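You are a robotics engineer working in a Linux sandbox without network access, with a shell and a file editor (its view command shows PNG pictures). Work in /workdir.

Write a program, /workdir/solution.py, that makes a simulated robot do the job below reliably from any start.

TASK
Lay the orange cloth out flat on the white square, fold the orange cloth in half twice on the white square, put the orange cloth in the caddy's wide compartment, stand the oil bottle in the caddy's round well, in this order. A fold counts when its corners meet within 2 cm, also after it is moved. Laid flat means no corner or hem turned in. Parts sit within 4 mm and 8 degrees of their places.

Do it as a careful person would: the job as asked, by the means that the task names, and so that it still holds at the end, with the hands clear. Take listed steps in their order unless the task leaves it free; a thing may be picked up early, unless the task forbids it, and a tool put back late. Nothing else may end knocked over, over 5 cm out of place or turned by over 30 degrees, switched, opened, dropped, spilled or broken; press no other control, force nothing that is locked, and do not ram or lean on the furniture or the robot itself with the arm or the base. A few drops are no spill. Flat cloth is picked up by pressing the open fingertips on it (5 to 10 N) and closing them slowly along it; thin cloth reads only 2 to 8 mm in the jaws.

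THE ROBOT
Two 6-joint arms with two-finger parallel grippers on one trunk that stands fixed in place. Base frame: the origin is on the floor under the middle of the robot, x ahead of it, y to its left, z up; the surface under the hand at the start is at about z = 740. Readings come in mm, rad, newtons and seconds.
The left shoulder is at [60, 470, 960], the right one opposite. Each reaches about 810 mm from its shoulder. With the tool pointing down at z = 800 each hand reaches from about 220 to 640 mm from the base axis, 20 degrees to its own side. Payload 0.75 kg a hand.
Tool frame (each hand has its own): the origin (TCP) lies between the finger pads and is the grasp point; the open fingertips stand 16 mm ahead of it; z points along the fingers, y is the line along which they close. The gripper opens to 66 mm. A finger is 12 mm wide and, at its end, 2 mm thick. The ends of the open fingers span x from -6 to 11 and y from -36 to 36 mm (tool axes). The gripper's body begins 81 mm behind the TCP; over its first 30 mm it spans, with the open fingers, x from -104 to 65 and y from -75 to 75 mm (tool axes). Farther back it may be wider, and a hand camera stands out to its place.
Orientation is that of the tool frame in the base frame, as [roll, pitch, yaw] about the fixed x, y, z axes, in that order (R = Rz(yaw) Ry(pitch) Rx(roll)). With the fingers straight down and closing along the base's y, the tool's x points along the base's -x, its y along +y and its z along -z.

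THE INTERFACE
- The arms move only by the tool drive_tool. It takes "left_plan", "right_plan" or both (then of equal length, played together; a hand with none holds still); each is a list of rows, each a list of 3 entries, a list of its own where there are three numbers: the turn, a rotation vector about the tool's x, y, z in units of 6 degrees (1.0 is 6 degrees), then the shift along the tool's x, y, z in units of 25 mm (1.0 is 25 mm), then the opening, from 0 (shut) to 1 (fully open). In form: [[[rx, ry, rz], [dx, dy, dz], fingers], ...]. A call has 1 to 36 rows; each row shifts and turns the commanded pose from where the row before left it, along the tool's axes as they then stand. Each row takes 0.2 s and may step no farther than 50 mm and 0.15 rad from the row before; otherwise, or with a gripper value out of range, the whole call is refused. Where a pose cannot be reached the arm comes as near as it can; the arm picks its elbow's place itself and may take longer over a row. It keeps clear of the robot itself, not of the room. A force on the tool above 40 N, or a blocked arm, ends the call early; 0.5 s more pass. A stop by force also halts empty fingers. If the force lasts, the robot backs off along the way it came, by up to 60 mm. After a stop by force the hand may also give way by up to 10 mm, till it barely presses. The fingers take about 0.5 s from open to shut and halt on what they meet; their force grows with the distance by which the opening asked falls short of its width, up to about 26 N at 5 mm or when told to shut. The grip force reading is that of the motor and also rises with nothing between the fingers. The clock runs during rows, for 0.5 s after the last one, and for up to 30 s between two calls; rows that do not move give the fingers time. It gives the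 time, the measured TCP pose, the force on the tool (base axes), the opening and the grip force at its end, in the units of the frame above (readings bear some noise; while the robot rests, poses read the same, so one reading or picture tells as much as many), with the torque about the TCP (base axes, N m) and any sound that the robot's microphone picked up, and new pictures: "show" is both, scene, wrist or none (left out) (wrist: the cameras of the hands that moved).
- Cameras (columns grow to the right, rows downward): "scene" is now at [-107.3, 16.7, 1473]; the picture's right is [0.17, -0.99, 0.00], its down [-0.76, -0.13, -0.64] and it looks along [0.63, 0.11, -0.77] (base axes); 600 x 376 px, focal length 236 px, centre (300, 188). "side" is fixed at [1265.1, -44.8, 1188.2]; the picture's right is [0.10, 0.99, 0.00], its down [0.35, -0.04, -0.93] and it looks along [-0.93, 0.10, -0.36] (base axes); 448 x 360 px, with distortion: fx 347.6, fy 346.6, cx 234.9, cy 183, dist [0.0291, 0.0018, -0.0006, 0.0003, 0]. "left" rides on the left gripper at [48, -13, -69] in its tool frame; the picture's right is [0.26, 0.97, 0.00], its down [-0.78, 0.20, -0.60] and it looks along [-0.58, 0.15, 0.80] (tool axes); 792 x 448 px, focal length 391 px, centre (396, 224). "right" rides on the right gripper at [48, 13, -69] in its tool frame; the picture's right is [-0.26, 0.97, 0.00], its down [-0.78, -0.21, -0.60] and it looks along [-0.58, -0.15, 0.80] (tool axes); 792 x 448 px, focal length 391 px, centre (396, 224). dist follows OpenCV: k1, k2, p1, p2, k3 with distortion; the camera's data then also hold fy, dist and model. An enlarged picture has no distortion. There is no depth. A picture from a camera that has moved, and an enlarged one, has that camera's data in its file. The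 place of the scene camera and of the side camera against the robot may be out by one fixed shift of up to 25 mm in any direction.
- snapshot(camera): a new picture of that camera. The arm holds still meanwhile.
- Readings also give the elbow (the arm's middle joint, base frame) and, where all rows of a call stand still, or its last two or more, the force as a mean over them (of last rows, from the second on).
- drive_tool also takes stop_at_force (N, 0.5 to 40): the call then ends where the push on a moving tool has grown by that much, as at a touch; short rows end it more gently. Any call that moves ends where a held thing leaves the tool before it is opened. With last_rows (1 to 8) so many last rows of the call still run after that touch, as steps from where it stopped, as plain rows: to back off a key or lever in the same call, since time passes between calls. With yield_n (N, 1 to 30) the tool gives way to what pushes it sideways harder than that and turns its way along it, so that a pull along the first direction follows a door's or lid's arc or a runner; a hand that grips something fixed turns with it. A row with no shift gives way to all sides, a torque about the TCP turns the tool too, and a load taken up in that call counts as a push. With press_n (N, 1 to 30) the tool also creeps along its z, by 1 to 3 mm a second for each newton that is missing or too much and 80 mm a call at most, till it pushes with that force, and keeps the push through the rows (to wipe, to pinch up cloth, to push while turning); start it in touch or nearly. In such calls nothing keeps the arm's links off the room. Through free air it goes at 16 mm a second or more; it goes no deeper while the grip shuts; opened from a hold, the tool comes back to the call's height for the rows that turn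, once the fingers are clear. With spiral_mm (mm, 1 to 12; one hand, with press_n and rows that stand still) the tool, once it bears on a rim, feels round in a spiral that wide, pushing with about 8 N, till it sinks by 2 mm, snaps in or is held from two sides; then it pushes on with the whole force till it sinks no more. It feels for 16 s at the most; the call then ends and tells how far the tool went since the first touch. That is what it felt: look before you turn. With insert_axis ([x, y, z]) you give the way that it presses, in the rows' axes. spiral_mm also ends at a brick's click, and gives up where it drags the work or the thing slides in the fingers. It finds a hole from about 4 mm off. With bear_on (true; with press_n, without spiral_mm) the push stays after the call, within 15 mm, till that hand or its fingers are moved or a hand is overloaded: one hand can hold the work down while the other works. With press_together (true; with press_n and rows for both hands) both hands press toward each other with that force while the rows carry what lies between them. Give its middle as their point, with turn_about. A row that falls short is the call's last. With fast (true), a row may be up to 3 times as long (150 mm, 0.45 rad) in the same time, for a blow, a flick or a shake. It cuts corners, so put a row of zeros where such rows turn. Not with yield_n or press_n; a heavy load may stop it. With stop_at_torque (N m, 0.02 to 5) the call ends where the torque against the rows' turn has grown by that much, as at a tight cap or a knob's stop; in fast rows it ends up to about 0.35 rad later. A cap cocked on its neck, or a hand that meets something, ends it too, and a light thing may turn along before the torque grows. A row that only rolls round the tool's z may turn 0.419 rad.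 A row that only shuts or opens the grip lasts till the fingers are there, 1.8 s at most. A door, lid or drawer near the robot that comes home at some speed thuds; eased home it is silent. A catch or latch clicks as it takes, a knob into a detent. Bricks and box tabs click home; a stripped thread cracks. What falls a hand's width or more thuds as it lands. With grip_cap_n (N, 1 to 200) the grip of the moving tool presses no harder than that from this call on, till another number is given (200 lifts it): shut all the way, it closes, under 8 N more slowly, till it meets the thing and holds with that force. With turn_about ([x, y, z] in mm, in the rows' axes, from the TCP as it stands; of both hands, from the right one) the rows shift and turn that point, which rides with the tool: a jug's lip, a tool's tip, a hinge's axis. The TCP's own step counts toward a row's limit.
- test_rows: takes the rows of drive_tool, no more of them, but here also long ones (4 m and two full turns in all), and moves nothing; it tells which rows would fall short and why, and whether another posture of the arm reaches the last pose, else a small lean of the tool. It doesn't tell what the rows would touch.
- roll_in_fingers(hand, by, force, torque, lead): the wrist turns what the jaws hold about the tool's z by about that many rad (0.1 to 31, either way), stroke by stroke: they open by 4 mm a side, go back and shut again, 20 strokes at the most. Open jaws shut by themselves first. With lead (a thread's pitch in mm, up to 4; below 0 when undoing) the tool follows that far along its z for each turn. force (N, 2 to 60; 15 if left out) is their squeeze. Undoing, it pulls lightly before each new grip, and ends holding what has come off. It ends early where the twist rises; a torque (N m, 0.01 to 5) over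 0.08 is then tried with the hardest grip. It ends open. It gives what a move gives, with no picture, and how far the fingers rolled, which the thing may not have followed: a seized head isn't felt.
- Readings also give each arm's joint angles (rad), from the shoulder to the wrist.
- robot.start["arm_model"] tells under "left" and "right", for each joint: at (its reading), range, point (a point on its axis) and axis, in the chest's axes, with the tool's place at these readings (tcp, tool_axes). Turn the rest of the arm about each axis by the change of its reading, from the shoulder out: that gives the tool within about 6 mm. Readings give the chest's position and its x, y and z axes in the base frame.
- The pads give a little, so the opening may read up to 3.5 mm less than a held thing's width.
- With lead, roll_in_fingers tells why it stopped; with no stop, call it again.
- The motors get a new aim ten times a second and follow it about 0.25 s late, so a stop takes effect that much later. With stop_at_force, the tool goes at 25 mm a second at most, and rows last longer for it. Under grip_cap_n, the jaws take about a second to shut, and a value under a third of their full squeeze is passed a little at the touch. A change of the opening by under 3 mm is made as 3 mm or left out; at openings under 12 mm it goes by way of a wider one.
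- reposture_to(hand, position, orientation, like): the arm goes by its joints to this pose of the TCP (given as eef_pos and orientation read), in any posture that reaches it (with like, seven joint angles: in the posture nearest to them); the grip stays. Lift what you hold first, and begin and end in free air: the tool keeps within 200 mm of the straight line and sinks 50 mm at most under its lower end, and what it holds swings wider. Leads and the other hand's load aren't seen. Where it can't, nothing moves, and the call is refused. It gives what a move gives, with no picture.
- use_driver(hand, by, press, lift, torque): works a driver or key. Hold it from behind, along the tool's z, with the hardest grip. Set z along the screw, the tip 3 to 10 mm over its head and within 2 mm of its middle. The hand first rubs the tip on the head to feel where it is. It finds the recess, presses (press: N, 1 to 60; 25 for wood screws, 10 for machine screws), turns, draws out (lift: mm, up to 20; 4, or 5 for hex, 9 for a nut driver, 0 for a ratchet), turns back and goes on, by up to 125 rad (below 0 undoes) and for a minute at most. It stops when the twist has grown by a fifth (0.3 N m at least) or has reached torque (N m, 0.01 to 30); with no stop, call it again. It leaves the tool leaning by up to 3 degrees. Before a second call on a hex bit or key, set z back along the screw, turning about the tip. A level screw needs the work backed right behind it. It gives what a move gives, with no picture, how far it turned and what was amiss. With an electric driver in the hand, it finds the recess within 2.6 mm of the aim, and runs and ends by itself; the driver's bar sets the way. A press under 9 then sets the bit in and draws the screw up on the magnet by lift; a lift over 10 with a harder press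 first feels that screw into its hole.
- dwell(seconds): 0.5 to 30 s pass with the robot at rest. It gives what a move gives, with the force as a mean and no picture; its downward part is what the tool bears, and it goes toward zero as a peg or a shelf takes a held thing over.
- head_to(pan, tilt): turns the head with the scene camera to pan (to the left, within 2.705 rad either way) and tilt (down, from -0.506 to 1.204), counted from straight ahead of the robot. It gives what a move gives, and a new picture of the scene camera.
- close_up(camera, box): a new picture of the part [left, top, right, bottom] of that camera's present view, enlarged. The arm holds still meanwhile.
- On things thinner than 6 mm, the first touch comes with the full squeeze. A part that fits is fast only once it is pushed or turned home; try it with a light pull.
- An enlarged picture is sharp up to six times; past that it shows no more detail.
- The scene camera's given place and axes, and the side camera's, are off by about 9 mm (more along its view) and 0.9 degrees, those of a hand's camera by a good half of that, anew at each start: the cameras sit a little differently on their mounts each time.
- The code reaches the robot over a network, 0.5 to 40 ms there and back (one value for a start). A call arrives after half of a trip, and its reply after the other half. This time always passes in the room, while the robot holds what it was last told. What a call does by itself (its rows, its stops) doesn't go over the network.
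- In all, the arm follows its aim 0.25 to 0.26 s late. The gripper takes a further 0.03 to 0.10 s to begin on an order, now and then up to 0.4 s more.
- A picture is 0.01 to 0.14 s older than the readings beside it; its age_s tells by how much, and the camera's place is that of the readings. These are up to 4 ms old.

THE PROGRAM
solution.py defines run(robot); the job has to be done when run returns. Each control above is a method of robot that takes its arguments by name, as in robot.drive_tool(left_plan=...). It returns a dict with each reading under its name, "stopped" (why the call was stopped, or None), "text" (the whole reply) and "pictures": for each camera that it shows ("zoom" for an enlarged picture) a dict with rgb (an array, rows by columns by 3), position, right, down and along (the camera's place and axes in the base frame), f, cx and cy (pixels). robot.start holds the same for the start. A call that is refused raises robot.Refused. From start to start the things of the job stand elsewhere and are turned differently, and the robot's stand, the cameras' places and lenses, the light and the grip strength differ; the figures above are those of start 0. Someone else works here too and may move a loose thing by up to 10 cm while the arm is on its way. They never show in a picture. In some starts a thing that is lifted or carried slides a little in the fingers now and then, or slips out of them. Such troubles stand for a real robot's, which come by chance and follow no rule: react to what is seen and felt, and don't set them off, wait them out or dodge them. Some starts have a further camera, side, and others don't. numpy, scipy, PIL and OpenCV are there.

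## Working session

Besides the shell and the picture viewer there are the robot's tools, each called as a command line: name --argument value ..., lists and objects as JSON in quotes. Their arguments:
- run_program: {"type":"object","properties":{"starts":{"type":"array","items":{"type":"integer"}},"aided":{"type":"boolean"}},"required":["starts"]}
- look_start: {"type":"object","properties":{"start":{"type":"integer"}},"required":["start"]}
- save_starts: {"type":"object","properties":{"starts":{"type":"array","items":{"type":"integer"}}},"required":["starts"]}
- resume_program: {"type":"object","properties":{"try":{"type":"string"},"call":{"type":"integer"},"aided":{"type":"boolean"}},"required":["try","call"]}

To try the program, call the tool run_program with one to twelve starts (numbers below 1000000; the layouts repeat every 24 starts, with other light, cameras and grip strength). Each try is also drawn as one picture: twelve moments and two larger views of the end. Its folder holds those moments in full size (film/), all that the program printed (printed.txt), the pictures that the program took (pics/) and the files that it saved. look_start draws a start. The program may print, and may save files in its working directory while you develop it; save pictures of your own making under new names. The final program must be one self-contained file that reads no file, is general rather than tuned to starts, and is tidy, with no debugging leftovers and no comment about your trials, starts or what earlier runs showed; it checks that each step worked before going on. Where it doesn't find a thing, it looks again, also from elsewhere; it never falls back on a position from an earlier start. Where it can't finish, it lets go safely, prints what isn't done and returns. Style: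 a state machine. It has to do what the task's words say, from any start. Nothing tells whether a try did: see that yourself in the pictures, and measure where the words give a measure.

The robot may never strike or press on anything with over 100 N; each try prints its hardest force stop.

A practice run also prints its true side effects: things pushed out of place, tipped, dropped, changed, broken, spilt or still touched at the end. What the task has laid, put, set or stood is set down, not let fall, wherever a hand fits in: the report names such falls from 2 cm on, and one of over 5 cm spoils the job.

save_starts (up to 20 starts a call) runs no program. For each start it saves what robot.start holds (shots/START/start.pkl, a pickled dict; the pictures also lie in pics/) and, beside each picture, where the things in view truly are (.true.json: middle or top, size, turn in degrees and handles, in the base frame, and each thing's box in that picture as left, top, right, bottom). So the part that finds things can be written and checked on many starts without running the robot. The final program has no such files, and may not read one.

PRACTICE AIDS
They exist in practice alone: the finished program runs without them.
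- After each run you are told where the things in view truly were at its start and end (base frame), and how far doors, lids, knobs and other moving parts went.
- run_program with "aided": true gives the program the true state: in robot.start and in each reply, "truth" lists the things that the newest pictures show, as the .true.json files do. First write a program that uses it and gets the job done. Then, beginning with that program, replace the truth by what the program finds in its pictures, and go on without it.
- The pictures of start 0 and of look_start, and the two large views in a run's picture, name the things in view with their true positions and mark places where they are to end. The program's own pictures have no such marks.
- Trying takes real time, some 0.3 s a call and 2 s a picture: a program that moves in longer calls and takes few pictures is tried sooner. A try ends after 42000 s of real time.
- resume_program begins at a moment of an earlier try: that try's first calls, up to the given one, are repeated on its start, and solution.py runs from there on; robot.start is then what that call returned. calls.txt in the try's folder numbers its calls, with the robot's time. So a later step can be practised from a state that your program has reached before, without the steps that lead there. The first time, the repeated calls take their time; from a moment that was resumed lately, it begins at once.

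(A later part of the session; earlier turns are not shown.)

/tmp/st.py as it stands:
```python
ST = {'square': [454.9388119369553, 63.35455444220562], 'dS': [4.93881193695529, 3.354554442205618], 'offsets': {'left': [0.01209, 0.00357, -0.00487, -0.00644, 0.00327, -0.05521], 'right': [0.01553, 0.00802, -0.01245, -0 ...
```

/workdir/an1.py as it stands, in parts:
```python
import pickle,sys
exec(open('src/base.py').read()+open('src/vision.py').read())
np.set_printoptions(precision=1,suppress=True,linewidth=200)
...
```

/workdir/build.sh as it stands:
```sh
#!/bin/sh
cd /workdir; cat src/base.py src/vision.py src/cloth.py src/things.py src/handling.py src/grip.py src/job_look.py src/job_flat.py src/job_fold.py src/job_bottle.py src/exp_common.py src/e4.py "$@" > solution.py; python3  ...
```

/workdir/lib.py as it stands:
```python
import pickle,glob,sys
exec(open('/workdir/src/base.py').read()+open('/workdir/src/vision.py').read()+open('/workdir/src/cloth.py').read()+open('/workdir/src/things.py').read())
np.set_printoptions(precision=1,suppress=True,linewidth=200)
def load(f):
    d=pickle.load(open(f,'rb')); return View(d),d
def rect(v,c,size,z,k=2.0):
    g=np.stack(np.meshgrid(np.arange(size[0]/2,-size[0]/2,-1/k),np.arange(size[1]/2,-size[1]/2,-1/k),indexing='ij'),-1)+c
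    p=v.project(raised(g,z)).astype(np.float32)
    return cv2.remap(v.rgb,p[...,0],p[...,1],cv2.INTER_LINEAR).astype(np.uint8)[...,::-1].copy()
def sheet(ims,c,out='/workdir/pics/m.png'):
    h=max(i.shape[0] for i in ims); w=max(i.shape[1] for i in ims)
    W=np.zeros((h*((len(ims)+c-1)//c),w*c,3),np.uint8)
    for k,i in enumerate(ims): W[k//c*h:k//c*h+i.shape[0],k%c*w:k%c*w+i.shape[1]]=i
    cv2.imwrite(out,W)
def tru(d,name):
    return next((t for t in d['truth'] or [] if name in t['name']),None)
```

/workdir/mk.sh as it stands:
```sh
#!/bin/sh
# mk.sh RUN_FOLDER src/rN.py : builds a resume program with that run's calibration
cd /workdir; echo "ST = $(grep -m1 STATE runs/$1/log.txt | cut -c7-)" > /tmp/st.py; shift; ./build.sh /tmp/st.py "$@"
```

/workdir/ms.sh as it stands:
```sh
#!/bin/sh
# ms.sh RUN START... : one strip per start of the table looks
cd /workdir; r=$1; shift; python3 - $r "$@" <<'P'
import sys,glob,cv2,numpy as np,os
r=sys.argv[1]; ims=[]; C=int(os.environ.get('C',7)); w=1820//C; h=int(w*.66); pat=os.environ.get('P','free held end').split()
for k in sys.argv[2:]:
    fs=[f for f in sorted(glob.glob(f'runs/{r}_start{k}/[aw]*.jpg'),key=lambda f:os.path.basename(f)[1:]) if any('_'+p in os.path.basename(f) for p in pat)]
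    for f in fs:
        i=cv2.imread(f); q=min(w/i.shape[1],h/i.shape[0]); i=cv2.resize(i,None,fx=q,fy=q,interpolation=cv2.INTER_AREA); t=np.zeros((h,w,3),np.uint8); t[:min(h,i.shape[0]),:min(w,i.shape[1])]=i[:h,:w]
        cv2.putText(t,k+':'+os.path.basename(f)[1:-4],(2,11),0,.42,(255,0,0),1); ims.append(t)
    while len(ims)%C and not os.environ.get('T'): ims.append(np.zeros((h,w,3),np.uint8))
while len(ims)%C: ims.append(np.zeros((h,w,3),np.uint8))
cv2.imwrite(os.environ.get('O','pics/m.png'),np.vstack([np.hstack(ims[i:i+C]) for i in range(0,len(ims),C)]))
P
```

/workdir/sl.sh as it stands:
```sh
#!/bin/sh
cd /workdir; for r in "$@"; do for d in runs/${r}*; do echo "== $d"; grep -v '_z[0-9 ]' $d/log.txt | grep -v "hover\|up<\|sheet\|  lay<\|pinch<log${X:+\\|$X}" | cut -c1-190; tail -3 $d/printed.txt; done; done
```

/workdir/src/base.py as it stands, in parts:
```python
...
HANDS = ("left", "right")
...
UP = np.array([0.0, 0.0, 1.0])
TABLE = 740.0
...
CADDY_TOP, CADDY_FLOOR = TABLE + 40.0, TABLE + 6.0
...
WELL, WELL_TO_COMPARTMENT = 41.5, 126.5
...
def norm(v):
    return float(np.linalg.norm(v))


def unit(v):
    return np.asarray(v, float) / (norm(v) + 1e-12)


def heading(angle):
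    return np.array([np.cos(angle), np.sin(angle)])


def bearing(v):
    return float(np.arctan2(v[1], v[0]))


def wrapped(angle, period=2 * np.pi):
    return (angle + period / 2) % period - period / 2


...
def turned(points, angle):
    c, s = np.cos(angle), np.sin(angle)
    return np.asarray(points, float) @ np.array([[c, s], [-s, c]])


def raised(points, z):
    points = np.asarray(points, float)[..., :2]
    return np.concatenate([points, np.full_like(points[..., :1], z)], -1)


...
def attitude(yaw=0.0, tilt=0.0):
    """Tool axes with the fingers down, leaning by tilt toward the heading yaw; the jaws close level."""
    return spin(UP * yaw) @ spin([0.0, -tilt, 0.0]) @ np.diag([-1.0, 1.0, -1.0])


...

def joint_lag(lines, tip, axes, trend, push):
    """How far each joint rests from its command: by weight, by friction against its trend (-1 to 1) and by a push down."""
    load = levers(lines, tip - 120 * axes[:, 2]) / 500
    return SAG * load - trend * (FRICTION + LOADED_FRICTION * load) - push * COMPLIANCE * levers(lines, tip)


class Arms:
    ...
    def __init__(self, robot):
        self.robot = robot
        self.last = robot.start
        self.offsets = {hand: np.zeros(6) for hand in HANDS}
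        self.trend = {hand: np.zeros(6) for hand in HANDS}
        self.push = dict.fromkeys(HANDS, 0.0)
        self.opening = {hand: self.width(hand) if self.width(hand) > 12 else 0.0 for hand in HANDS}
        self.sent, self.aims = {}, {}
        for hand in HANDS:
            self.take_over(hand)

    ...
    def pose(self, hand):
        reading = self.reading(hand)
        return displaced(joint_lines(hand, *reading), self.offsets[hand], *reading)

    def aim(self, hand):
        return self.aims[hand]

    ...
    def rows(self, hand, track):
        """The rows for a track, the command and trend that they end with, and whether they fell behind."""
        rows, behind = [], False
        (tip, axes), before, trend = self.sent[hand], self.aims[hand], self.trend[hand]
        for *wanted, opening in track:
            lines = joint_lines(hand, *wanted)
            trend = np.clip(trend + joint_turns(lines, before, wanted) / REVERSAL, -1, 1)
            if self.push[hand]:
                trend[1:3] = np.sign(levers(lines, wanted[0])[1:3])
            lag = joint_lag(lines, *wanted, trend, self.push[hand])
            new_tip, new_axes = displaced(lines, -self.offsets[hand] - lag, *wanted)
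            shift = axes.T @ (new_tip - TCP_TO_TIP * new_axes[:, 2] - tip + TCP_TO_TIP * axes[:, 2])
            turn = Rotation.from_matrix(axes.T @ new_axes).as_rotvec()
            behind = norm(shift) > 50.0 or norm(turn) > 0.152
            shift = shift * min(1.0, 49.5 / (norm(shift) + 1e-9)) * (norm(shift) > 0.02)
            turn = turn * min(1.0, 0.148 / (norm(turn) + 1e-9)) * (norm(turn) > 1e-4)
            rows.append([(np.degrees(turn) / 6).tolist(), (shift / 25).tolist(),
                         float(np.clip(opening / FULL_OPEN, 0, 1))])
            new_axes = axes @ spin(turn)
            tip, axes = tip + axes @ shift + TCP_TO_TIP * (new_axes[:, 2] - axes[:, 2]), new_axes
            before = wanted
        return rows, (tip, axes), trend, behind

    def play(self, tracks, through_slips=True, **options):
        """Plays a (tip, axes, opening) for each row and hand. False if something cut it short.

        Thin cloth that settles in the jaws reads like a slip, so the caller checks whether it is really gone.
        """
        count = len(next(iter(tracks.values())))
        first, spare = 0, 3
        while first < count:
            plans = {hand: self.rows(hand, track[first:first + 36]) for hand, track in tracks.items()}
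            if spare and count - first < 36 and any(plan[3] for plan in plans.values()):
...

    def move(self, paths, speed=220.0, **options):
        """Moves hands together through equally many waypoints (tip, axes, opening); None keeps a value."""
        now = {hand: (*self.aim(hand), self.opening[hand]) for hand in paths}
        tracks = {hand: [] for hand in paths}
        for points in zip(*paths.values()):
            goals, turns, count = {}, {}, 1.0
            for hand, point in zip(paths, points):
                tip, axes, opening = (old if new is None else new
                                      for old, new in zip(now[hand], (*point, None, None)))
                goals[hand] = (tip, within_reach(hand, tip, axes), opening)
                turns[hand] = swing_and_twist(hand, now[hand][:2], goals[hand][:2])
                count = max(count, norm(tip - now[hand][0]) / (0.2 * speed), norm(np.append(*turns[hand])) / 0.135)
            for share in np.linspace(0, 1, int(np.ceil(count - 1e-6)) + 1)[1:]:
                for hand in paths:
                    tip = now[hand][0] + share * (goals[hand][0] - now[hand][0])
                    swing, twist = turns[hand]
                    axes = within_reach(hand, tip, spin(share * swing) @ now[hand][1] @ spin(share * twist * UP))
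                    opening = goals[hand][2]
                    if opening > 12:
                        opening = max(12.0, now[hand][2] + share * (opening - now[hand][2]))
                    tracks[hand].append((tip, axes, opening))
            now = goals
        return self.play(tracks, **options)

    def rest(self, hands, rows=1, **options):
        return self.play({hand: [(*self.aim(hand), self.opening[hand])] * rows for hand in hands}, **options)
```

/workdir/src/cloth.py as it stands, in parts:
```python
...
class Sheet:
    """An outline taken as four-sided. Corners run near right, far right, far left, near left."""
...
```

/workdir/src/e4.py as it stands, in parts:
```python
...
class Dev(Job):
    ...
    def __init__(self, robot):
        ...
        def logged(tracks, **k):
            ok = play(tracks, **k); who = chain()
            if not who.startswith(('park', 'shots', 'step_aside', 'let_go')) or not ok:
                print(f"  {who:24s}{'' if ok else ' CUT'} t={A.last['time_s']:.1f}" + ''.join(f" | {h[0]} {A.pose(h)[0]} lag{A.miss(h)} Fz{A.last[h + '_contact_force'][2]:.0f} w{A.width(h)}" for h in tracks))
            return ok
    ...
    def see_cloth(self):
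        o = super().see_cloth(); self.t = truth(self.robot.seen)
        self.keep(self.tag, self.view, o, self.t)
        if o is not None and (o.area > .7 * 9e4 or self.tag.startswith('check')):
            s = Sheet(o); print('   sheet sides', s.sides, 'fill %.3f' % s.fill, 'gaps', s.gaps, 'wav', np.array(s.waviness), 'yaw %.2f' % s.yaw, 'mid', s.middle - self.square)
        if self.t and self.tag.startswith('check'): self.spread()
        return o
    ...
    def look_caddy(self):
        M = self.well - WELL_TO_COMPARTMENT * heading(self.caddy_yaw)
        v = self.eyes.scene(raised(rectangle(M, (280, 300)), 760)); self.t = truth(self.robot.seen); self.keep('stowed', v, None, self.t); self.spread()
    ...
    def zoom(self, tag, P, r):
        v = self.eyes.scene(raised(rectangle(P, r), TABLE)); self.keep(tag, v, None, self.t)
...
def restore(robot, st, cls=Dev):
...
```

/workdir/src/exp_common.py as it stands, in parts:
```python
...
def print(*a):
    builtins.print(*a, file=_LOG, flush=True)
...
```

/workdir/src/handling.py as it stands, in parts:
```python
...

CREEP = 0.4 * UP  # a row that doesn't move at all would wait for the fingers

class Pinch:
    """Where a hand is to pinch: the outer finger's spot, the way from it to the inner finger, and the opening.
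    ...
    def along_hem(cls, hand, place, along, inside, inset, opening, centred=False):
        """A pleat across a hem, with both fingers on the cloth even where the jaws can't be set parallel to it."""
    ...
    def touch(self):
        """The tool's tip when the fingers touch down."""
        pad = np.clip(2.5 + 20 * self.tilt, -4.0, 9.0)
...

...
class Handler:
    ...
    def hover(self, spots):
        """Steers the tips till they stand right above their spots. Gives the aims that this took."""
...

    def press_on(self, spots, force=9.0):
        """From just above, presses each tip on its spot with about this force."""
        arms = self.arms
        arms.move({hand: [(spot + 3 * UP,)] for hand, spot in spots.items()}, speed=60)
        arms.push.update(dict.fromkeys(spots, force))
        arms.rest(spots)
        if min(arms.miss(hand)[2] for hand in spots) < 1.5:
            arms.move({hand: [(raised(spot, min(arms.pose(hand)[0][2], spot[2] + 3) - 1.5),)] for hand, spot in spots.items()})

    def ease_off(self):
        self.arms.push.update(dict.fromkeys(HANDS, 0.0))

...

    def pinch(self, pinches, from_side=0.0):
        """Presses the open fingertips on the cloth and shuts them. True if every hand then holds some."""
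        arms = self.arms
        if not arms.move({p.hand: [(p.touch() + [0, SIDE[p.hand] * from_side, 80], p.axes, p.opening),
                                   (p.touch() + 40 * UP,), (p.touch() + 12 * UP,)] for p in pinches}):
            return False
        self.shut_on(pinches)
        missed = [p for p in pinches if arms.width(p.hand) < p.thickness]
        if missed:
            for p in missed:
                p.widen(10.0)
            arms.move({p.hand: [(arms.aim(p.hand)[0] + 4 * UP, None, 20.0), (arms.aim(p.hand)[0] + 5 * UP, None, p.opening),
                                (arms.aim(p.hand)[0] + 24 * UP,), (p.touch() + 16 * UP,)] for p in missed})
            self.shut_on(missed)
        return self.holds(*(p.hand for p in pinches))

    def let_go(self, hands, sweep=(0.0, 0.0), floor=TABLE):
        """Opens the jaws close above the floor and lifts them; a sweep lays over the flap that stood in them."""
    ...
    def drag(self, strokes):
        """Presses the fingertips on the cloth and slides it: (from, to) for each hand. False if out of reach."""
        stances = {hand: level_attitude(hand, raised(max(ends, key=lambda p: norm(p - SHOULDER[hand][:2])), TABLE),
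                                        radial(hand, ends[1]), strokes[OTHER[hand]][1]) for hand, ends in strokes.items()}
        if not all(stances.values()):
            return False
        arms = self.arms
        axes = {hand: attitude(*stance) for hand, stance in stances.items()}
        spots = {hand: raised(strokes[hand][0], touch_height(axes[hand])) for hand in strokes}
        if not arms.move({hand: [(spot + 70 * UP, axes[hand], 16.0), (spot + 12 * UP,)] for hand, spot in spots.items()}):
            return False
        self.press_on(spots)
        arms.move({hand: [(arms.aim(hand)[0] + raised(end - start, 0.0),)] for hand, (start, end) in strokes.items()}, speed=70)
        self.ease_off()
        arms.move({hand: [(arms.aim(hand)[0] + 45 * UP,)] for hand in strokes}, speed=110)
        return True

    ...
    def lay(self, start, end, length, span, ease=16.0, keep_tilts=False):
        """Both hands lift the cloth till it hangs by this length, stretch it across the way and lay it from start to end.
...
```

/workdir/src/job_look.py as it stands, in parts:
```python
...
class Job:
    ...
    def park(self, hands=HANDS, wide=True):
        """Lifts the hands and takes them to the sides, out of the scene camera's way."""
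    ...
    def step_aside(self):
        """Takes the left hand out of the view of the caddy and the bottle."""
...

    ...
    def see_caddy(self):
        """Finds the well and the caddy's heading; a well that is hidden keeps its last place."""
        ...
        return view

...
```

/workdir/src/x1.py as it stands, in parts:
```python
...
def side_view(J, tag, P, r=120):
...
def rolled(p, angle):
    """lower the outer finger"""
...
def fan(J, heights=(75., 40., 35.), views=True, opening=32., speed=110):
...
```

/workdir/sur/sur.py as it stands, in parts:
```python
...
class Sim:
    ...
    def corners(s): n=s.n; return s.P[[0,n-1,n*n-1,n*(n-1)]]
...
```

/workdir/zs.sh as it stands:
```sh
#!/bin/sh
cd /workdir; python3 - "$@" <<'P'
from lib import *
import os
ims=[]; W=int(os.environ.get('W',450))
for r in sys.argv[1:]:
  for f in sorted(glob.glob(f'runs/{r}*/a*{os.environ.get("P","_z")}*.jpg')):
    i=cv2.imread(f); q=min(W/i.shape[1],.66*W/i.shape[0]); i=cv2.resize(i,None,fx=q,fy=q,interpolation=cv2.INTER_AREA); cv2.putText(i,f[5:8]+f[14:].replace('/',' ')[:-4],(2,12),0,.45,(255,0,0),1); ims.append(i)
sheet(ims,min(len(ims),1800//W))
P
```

```bash
cd /workdir; python3 - <<'E'
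s=open('src/base.py').read()
s=s.replace('''        self.push = dict.fromkeys(HANDS, 0.0)
''','')
s=s.replace('''        for *wanted, opening in track:
''','''        for *wanted, opening, push in track:
''')
s=s.replace("if self.push[hand]:","if push:").replace("trend, self.push[hand])","trend, push)")
s=s.replace("Plays a (tip, axes, opening) for each row and hand.","Plays a (tip, axes, opening, downward push) for each row and hand.")
s=s.replace("def move(self, paths, speed=220.0, **options):","def move(self, paths, speed=220.0, push=0.0, **options):")
s=s.replace("tracks[hand].append((tip, axes, opening))","tracks[hand].append((tip, axes, opening, push))")
s=s.replace("self.opening[hand])] * rows for","self.opening[hand], 0.0)] * rows for")
open('src/base.py','w').write(s)
s=open('src/handling.py').read()
a=s.index('    def press_on'); b=s.index('    def pinch(')
s=s[:a]+'''    def press_on(self, spots):
        """From just above, sets each tip on its spot and presses. Gives the poses that keep up the push."""
        arms = self.arms
        arms.play({hand: [(spot + height * UP, arms.aim(hand)[1], arms.opening[hand], push)
                          for height, push in ((4.0, 0.0), (0.5, 0.0), (0.0, PRESS))] for hand, spot in spots.items()})
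        return {hand: (raised(spot, arms.pose(hand)[0][2] - 0.5), arms.aim(hand)[1]) for hand, spot in spots.items()}

    def shut_on(self, pinches):
        spots = {p.hand: p.touch() for p in pinches}
        poses, tracks = self.press_on(self.hover(spots) if pinches[0].centred else spots), {}
        for p in pinches:
            tip, axes = poses[p.hand]
            slide = 0.0 if p.centred else p.sign / 2
            tracks[p.hand] = [(tip + slide * (p.opening - width) * axes[:, 1] - CREEP * (row % 2), axes, width, PRESS)
                              for row, width in enumerate((*np.linspace(p.opening, 13.0, 6)[1:], 0.0, 0.0), 1)]
            self.held[p.hand] = p
        self.arms.play(tracks)

'''+s[b:]
s=s.replace('''        self.press_on(spots)
        arms.move({hand: [(arms.aim(hand)[0] + raised(end - start, 0.0),)] for hand, (start, end) in strokes.items()}, speed=70)
        self.ease_off()
''','''        poses = self.press_on(spots)
        arms.move({hand: [(poses[hand][0] + raised(end - start, 0.0),)] for hand, (start, end) in strokes.items()}, 70, PRESS)
''')
s=s.replace("CREEP = 0.4 * UP","PRESS = 9.0  # newtons\nCREEP = 0.4 * UP")
s=s.replace('''[(arms.aim(p.hand)[0] + 4 * UP, None, 20.0), (arms.aim(p.hand)[0] + 5 * UP, None, p.opening),
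                                (arms.aim(p.hand)[0] + 24 * UP,)''','''[(arms.aim(p.hand)[0] + UP, None, 20.0), (arms.aim(p.hand)[0] + 2 * UP, None, p.opening),
                                (arms.aim(p.hand)[0] + 20 * UP,)''')
open('src/handling.py','w').write(s)
s=open('src/e4.py').read()
s=s.replace("Fz{A.last[h + '_contact_force'][2]:.0f}","F{np.round(A.last[h + '_contact_force']).astype(int)}")
open('src/e4.py','w').write(s)
E
cat >> src/x1.py <<'E'
def fold1_keep(J, inset=11., opening=38.):
    A, H = J.arms, J.handler
    J.tag = 'flat'; J.park(wide=False); J.see_cloth(); corners = Sheet(J.cloth).corners; ps = []
    for hand, near, far in (("left", 3, 2), ("right", 0, 1)):
        middle = (corners[near] + corners[far]) / 2
        ps.append(Pinch.along_hem(hand, middle, corners[far] - corners[near], J.cloth.middle - middle, inset, opening, True))
    p = ps[0]
    if p.yaw < 0: p.yaw += np.pi; p.tilt = -p.tilt; p.axes = attitude(p.yaw, p.tilt); p.sign = -p.sign
    H.pinch(ps)
    end = np.array([max(J.square[0] - 174, 345.0), J.square[1] + np.clip(45 - J.square[1], -28, 28)])
    span = norm(A.pose("left")[0] - A.pose("right")[0])
    H.lay(end + [230, 0], end, 132.0, span + 2, ease=4.0)
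    target = A.pose('right')[0][:2]
    H.let_go(['right'], sweep=(-22.0, 0.0)); J.park(['right'], wide=False)
    print('TARGET', target, 'CALL', J.robot.calls)
    return target
def fan2(J, target, heights=(75., 40., 35., 12.), views=True, speed=110, over=0.):
    A, H = J.arms, J.handler
    t = A.pose('left')[0][:2]; v = unit(target - t); u = turned(v, np.pi / 2); M = (t + target) / 2 - 17 * u
    yaw = bearing(A.aim('left')[1][:2, 1]) - np.pi / 2; yaw = wrapped(yaw)
    q = np.pi / 4
    def at(phi, h, share=1.):
        n = np.sin(phi) * u + np.cos(phi) * v; P = t + 2 * share * n * ((M - t) @ n)
        return raised(P, TABLE + h), attitude(yaw - share * (np.pi - 2 * phi))
    A.move({'left': [at(q, 35., .15), at(q, heights[0], .5), at(q, heights[1])]}, speed=speed)
    if views: side_view(J, 'diag', raised(M + 80 * u, 760), 190)
    for a, b2 in ((1., .5), (.5, 0.)):
        A.move({'left': [at(q * s, np.interp(s, [0, .15, .7, 1], [heights[3], heights[2], heights[2], heights[1]])) for s in np.linspace(a, b2, 5)[1:]]}, speed=speed)
        if views: side_view(J, 'fan%.1f' % b2, raised(M + 80 * u, 760), 190)
    H.let_go(['left'], sweep=-22 * u, floor=TABLE + 4)
    J.tag = 'check_quarter'; J.step_aside(); J.see_cloth(); J.zoom('quarter_z', Sheet(J.cloth).middle, (200, 230)); print('CALL', J.robot.calls)
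def carry(J, opening=40., height=75., roll=.18, views=True):
    A, H = J.arms, J.handler
    J.step_aside(); J.see_caddy(); J.tag = 'pre'; J.see_cloth(); sh = Sheet(J.cloth); C = sh.corners
    mid = (C[2] + C[3]) / 2; inward = unit(sh.middle - mid)
    p = Pinch('left', mid - 6 * inward, inward, opening); rolled(p, roll)
    H.pinch([p]); t = A.aim('left')[0]
    M = J.well - WELL_TO_COMPARTMENT * heading(J.caddy_yaw); way = heading(J.caddy_yaw + np.pi / 2); ax = attitude(J.caddy_yaw)
    A.move({'left': [(raised(t[:2] - 25 * inward, TABLE + 40), ax), (raised(M - 190 * way, TABLE + height),)]}, speed=110)
    if views: side_view(J, 'c1', raised(M - 220 * way, 770), 190)
    A.move({'left': [(raised(M - 40 * way, TABLE + height),)]}, speed=110)
    if views: side_view(J, 'c2', raised(M - 80 * way, 770), 190)
    A.move({'left': [(raised(M + 25 * way, TABLE + 45),), (raised(M + 55 * way, TABLE + 18),)]}, speed=110)
    if views: side_view(J, 'c3', raised(M, 770), 190)
    H.let_go(['left'], sweep=18 * way, floor=CADDY_FLOOR)
    J.step_aside(); J.look_caddy()
E
cat > src/r20.py <<'E'
def run(robot):
    J = restore(robot, ST); fan2(J, fold1_keep(J)); carry(J)
E
./mk.sh 018_start0 src/x1.py src/r20.py
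```

```text
(no output)
```

resume_program --try "018_start0" --call 65 --aided true

```text
start 0: the program ran to its end; ended at 158 s after 49 calls; force stops 2, the hardest at 40 N; side effects: none; picture: runs/025_start0/film.png
truly, at the start (base frame, mm): orange cloth middle [434.0, -340.0, 761.0], its own corners [[487.0, -353.0, 741.0], [456.0, -250.0, 741.0], [454.0, -362.0, 773.0], [384.0, -446.0, 742.0]], 22% lying open; white square top [450.0, 60.0, 740.0], turned -90.0 degrees; caddy's wide compartment top [425.0, 390.0, 746.0], turned -90.0 degrees; brown oil bottle middle [402.0, 564.0, 797.0], turned -81.0 degrees; wooden care caddy middle [450.0, 390.0, 760.0], turned -90.0 degrees
truly, at the end (base frame, mm): orange cloth middle [433.0, 376.0, 750.0], its own corners [[501.0, 298.0, 769.0], [491.0, 309.0, 754.0], [502.0, 319.0, 761.0], [491.0, 297.0, 748.0]], 27% lying open; white square top [450.0, 60.0, 740.0], turned -90.0 degrees; caddy's wide compartment top [425.0, 390.0, 746.0], turned -90.0 degrees; brown oil bottle middle [402.0, 564.0, 797.0], turned -81.0 degrees; wooden care caddy middle [450.0, 390.0, 760.0], turned -90.0 degrees
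```

```bash
cd /workdir; ./sl.sh 025; W=450 P="" ./zs.sh 025
```

```text
== runs/025_start0
LOOK 1 flat area 1.01 [[591, -104, 746], [595, 189, 749], [288, 191, 745], [290, -82, 749]] (0.98, 750.0) real 667
  PINCH [('l', [450.0, 186.0], 'yaw 1.58 tilt -0.00 askew 0.00 op 38', 140), ('r', [443.0, -83.0], 'yaw 1.54 tilt 0.00 askew 0.00 op 38', 130)]
  press_on<shut_on         t=108.9 | l [449.1 188.4 741.2] lag[ 0.5 -0.5  0.7] F[ 6 -3 13] w36.3 | r [442.9 -80.9 741.5] lag[ 0.1 -0.8  1. ] F[ 6  4 12] w36.1
  shut_on<pinch            t=116.8 | l [447.8 188.3 741.3] lag[-0.8 -0.7  1. ] F[ 0 -1 12] w4.4 | r [441.2 -80.  741.7] lag[-1.6  0.1  1.1] F[-6 -8 12] w2.7
LOOK 2 hang None [[573, -105, 766], [584, 185, 780], [552, 178, 775], [557, -97, 780]] (0.08, 929.0) real 799
   hand->corners {'left': [318, 134, 139, 305], 'right': [142, 307, 303, 129]}
  put_down<lay             t=122.8 | l [347.5 179.5 747.3] lag[ 2.5 -0.6 -0.4] F[ 7 -6 -4] w2.3 | r [345.8 -89.5 746. ] lag[ 0.8  0.6 -1.8] F[ 7  9 -3] w2.7
TARGET [345.8 -89.5] CALL 15
  fan2<<module>            t=132.3 | l [464.2  61.8 780.5] lag[-0.1  0.2  0.5] F[-13  13   2] w2.3
  fan2<<module>            t=134.5 | l [433.9 -37.1 769.2] lag[-2.4  1.4 -5.8] F[ 10 -13  -4] w2.3
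  fan2<<module>            t=136.6 | l [346.7 -90.3 754.2] lag[ 0.9 -0.8  2.2] F[-7 15  4] w2.3
  STOP drive_tool stopped in row 4 (left hand): the force on the tool passed its limit at 40 N (the readings are from after the stop) (hand on the other arm); the commanded pose is now the m
  step_aside<fan2          CUT t=139.9 | l [321.6 -76.  842.3] lag[0. 0. 0.] F[-4  9 -2] w16.3
LOOK 6 check_quarter area 0.17 [[482, -113, 745], [471, -107, 745], [482, -97, 754], [465, -100, 741]] (0.26, 756.0) real 935
   SPREAD check_quarter [10, 12, 17, 18, 21, 21]
CALL 29
  STOP drive_tool stopped in row 3 (left hand): the force on the tool passed its limit at 40 N (the readings are from after the stop); the commanded pose is now the measured one []
  step_aside<carry         CUT t=141.1 | l [317.7 -75.1 844.4] lag[0. 0. 0.] F[ 3 -7  2] w16.3
LOOK 8 pre area 0.16 [[482, -113, 745], [471, -107, 745], [482, -97, 754], [465, -100, 741]] (0.26, 756.0) real 940
  PINCH [('l', [399.0, 26.0], 'yaw 0.11 tilt 0.00 askew 0.00 op 40', 158)]
  press_on<shut_on         t=146.0 | l [402.8  24.6 747.2] lag[ 1.8 -1.5  5.1] F[ 1 -2  2] w38.4
  shut_on<pinch            t=147.9 | l [403.7  11.  750.6] lag[0.6 4.4 0.7] F[-7 10  4] w4.2
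  carry<<module>           t=150.4 | l [436.3 198.  821.6] lag[ 3.6 -2.8  6.6] F[11 -8 -4] w4.2
  carry<<module>           t=152.4 | l [429.2 347.8 819.3] lag[ 1.  -3.   4.3] F[10 -4 -3] w4.2
  carry<<module>           t=154.1 | l [427.1 441.7 758.8] lag[ 1.8 -4.   0.8] F[2 0 4] w4.2
LOOK 12 stowed None [[501, 298, 769], [491, 309, 754], [502, 319, 761], [491, 297, 748]] (0.27, 769.0) real 1011
   SPREAD pre [13, 16, 21, 22, 23, 27]
```

View /workdir/pics/m.png

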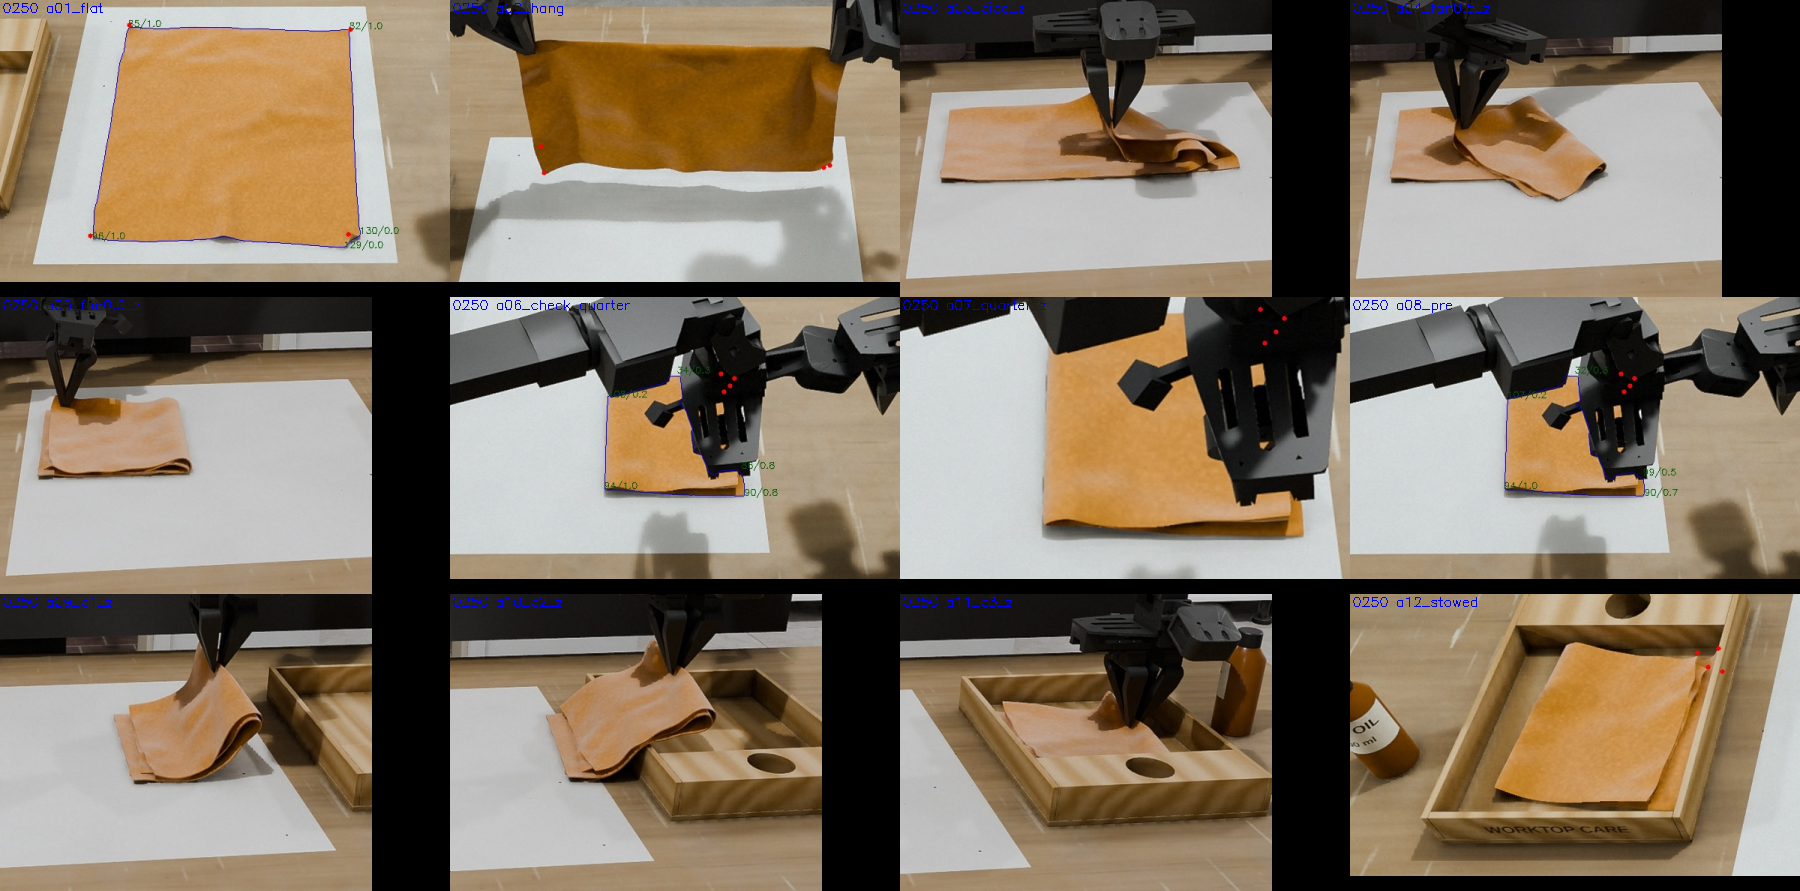

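```bash
cd /workdir
P="take_tip take_tail take_apex survey" C=7 ./ms.sh 018 0 2 8 11 18; ls runs/018_start0 | head -50
```

```text
a01_survey.jpg
a02_take_tip.jpg
a03_hang.jpg
a04_take_tail.jpg
a05_take_tip.jpg
a06_hang.jpg
a07_take_tail.jpg
a08_hang.jpg
a09_take_apex.jpg
a10_hang.jpg
a11_survey.jpg
a12_hang.jpg
a13_check_half.jpg
a14_halfcorner.jpg
a15_halfcorner.jpg
a16_hang.jpg
a17_check_quarter.jpg
a18_quarter.jpg
a19_stack.jpg
a20_survey.jpg
a21_take_tip.jpg
a22_hang.jpg
a23_take_tail.jpg
a24_take_tip.jpg
a25_hang.jpg
a26_take_tail.jpg
a27_hang.jpg
a28_take_apex.jpg
a29_hang.jpg
a30_survey.jpg
a31_hang.jpg
calls.txt
film.png
log.txt
printed.txt
solution.py
v01_survey.pkl
v02_take_tip.pkl
v03_hang.pkl
v04_take_tail.pkl
v05_take_tip.pkl
v06_hang.pkl
v07_take_tail.pkl
v08_hang.pkl
v09_take_apex.pkl
v10_hang.pkl
v11_survey.pkl
v12_hang.pkl
v13_check_half.pkl
v14_halfcorner.pkl
```

View /workdir/pics/m.png

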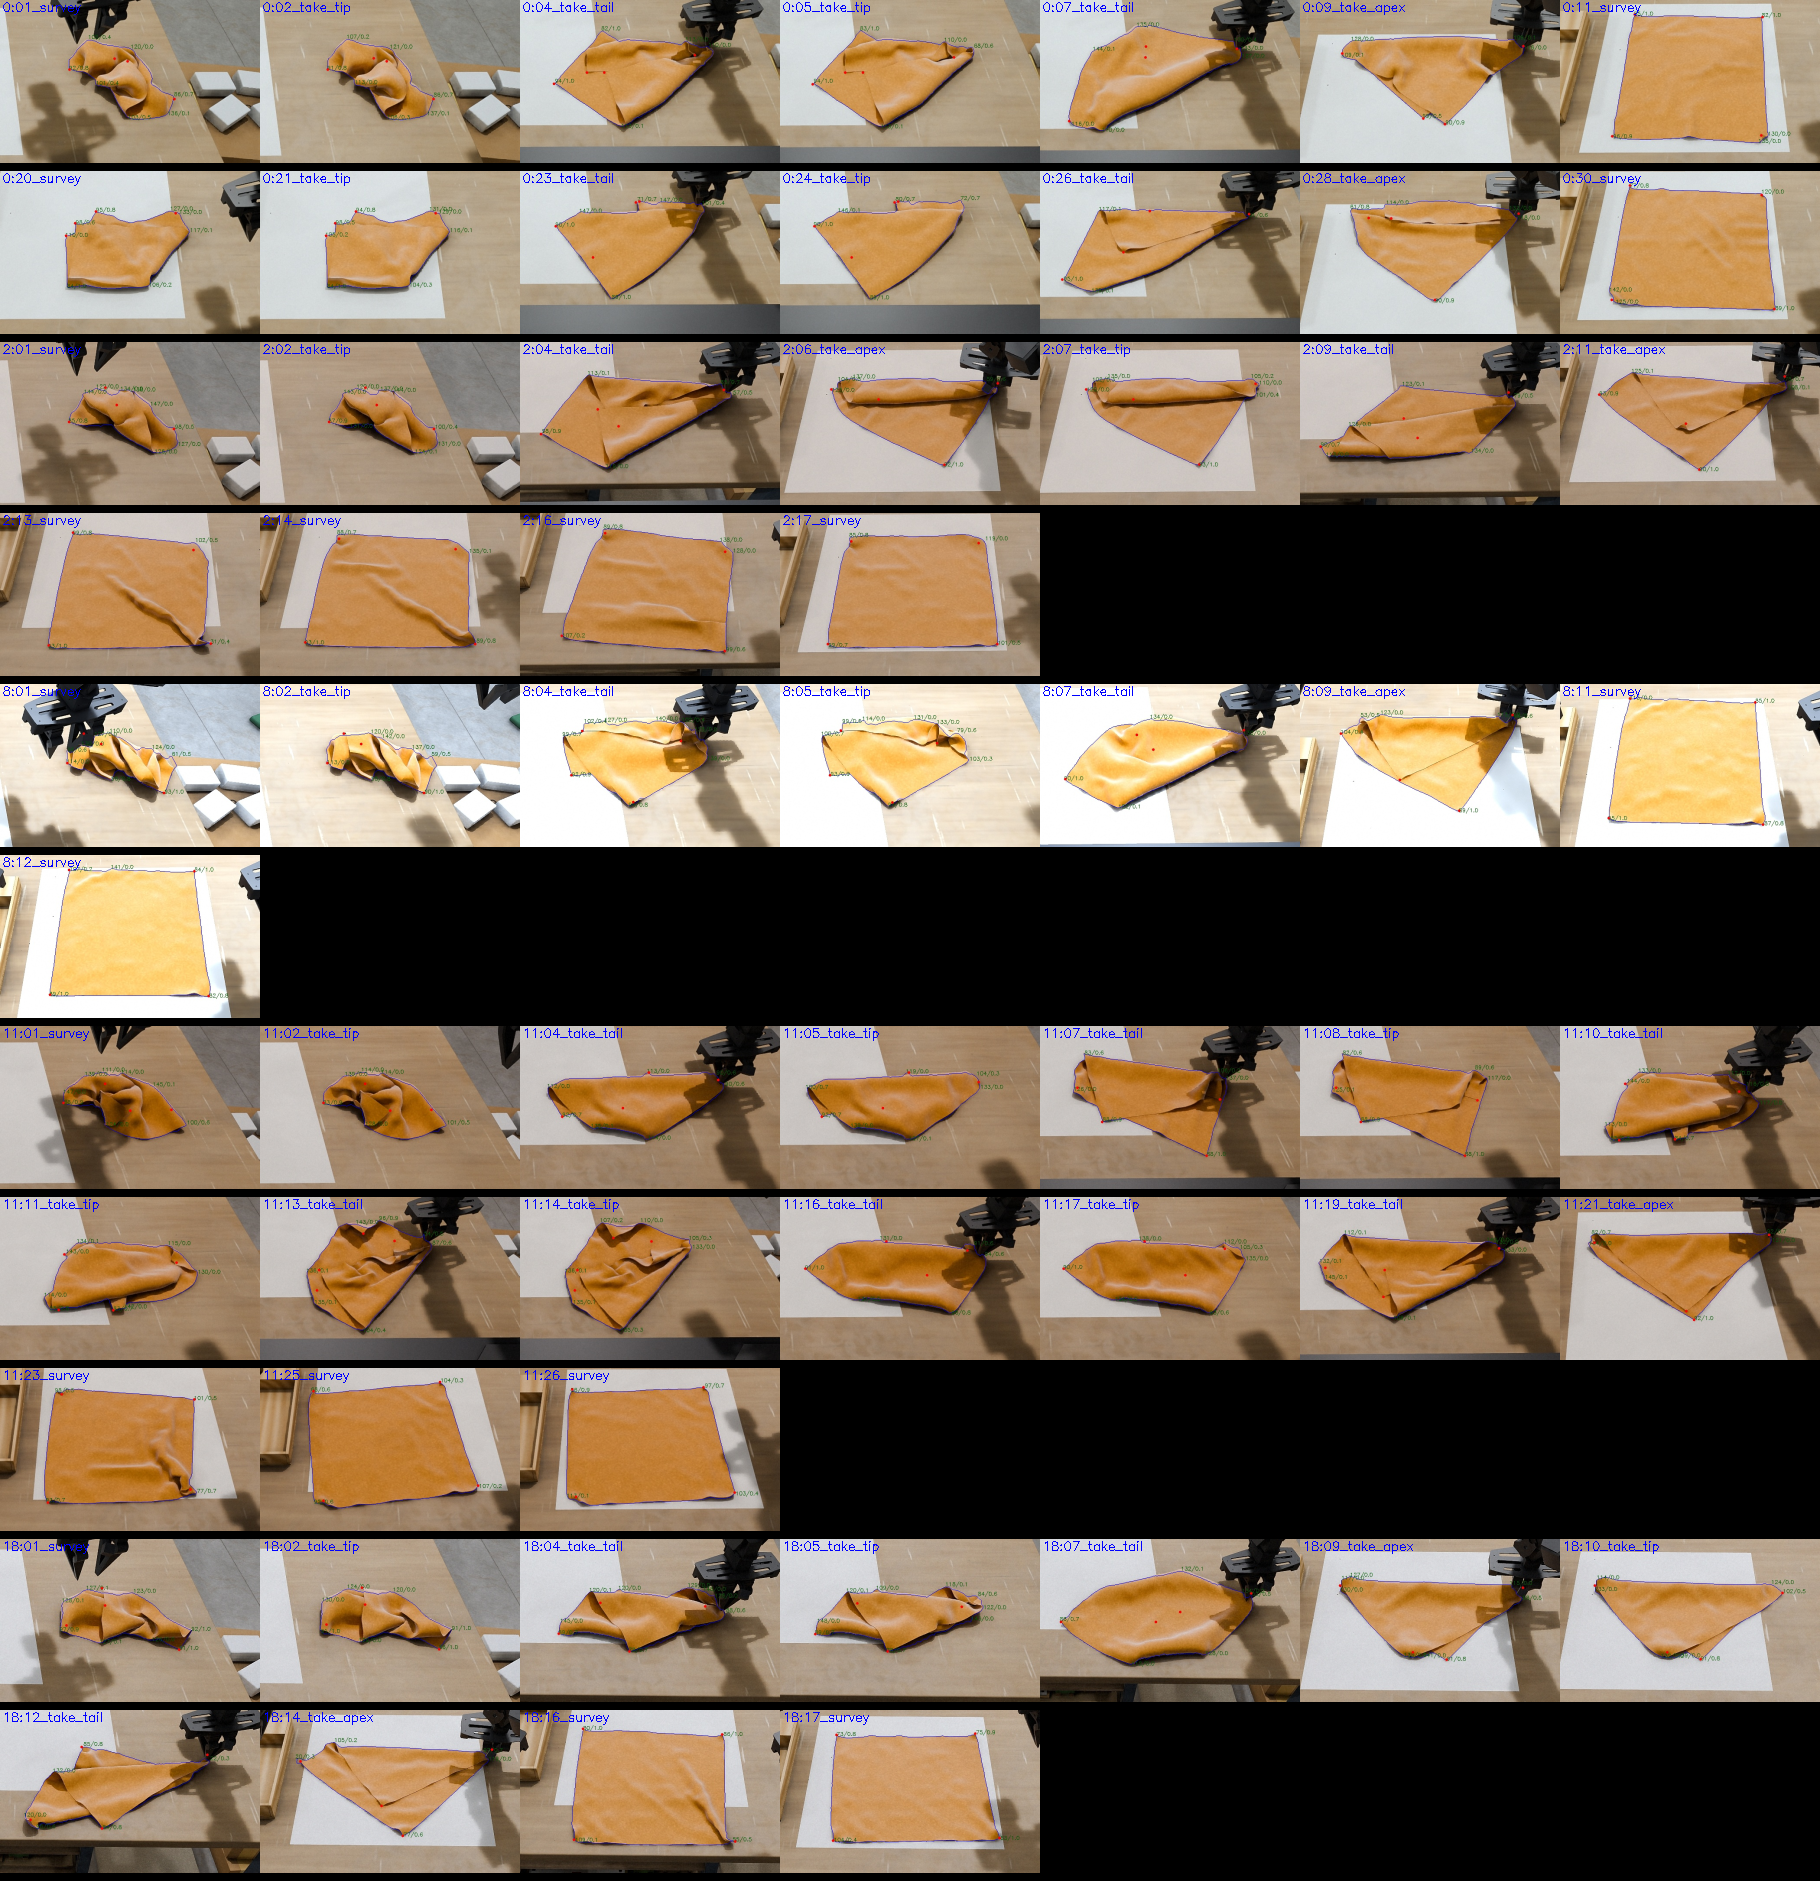

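```bash
cd /workdir; cat src/r14.py src/r15.py; grep -h "CORNERS" runs/019*/log.txt runs/020*/log.txt; W=360 ./zs.sh 019 020
```

```text
def look(J, tag, zooms=()):
    J.tag = tag; J.park(wide=False); J.see_cloth(); sh = Sheet(J.cloth); C = TC(J)
    near = [C[np.argmin(np.linalg.norm(C[:, :2] - c, axis=1))] for c in sh.corners]
    print('CORNERS', tag, [(int(norm(t[:2] - c)), int(t[2] - 741)) for t, c in zip(near, sh.corners)])
    for k in zooms: J.zoom(tag + '_z%d' % k, sh.corners[k], (90, 130))
    return sh
def bis(sh, k): return unit(unit(sh.corners[(k + 1) % 4] - sh.corners[k]) + unit(sh.corners[k - 1] - sh.corners[k]))
def iron(J, sh, ks, depth=56.):
    A, H = J.arms, J.handler; ps = []
    for hand, k in ks.items():
        b = bis(sh, k); ps.append(Pinch(hand, sh.corners[k] + (depth - 14) * b, b, 14., True))
    A.move({p.hand: [(p.touch() + 70 * UP, p.axes, 14.), (p.touch() + 30 * UP,), (p.touch() + 12 * UP,)] for p in ps})
    H.press_on({p.hand: p.touch() for p in ps}, 3.5)
    A.play({p.hand: [(A.aim(p.hand)[0] - raised(p.line, 0) * (w - 14) / 2, p.axes, w) for w in np.linspace(14, 66, 10)[1:].tolist() + [66]] for p in ps})
    A.move({p.hand: [(A.aim(p.hand)[0] + 50 * UP,)] for p in ps}, speed=110)
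def updown(J, ps, h=60):
    A, H = J.arms, J.handler
    H.pinch(ps); t = {p.hand: A.pose(p.hand)[0] for p in ps}
    A.move({p.hand: [(t[p.hand] + raised(20 * unit(J.cloth.middle - p.middle), h),)] for p in ps}); J.hang()
    A.move({p.hand: [(t[p.hand] + raised(-5 * unit(J.cloth.middle - p.middle), 6),)] for p in ps}, speed=120)
    H.let_go([p.hand for p in ps])
def run(robot):
    J = restore(robot, ST); A, H = J.arms, J.handler
    sh = look(J, 'first', (0, 1, 2, 3))
    iron(J, sh, dict(left=3, right=0)); sh = look(J, 'ironnear', (0, 3))
    iron(J, sh, dict(left=2, right=1)); sh = look(J, 'ironfar', (1, 2))
    updown(J, [Pinch.at_tip('left', sh.tips[2]), Pinch.at_tip('right', sh.tips[1])]); sh = look(J, 'tippinch', (1, 2))
    iron(J, sh, dict(left=2, right=1)); sh = look(J, 'ironfar2', (1, 2))
    ps = []
    for hand, k in dict(left=3, right=0).items():
        b = bis(sh, k); c = turned(b, np.pi / 2); ps.append(Pinch(hand, sh.corners[k] + 22 * b - 22 * c, c, 44., True))
    updown(J, ps); sh = look(J, 'across', (0, 3))
    iron(J, sh, dict(left=3, right=0)); sh = look(J, 'ironnear2', (0, 3))
def run(robot):
    J = restore(robot, ST); A, H = J.arms, J.handler
    sh = look(J, 'first'); c = sh.corners[0]; b = bis(sh, 0)
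    pin(J, 'left', c + 250 * b, c); stroke(J, 'right', c + 55 * b, c - 10 * b, c + 250 * b); up(J, HANDS)
    sh = look(J, 'iron', (0,)); c = sh.corners[0]; b = bis(sh, 0)
    pin(J, 'left', c + 250 * b, c); stroke(J, 'right', c + 45 * b, c + 5 * b, c + 250 * b, wait=8); J.zoom('on_z0', c, (90, 130)); up(J, HANDS)
    sh = look(J, 'dwell', (0,)); c = sh.corners[3]; b = bis(sh, 3)
    p = Pinch('left', c + 3 * b, b, 46.); H.pinch([p]); H.let_go(['left'])
    sh = look(J, 'hook', (3,))
    pin(J, 'right', c + 250 * b, c); stroke(J, 'left', c + 75 * b, c - 10 * b, c + 250 * b); up(J, HANDS)
    sh = look(J, 'hookiron', (3,))
CORNERS first [(13, 8), (2, 5), (9, 8), (0, 4)]
CORNERS ironnear [(12, 12), (0, 6), (8, 8), (2, 3)]
CORNERS ironfar [(10, 12), (1, 5), (3, 8), (3, 3)]
CORNERS tippinch [(11, 12), (8, 11), (10, 8), (2, 3)]
CORNERS ironfar2 [(10, 12), (2, 9), (3, 8), (2, 4)]
CORNERS across [(13, 13), (5, 9), (6, 8), (9, 16)]
CORNERS ironnear2 [(10, 11), (4, 9), (4, 8), (2, 7)]
CORNERS first [(13, 8), (2, 5), (9, 8), (0, 4)]
CORNERS iron [(8, 12), (5, 5), (16, 8), (8, 4)]
CORNERS dwell [(5, 12), (5, 5), (16, 8), (9, 4)]
CORNERS hook [(3, 12), (6, 5), (12, 8), (15, 0)]
CORNERS hookiron [(2, 12), (1, 6), (10, 8), (5, 0)]
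```

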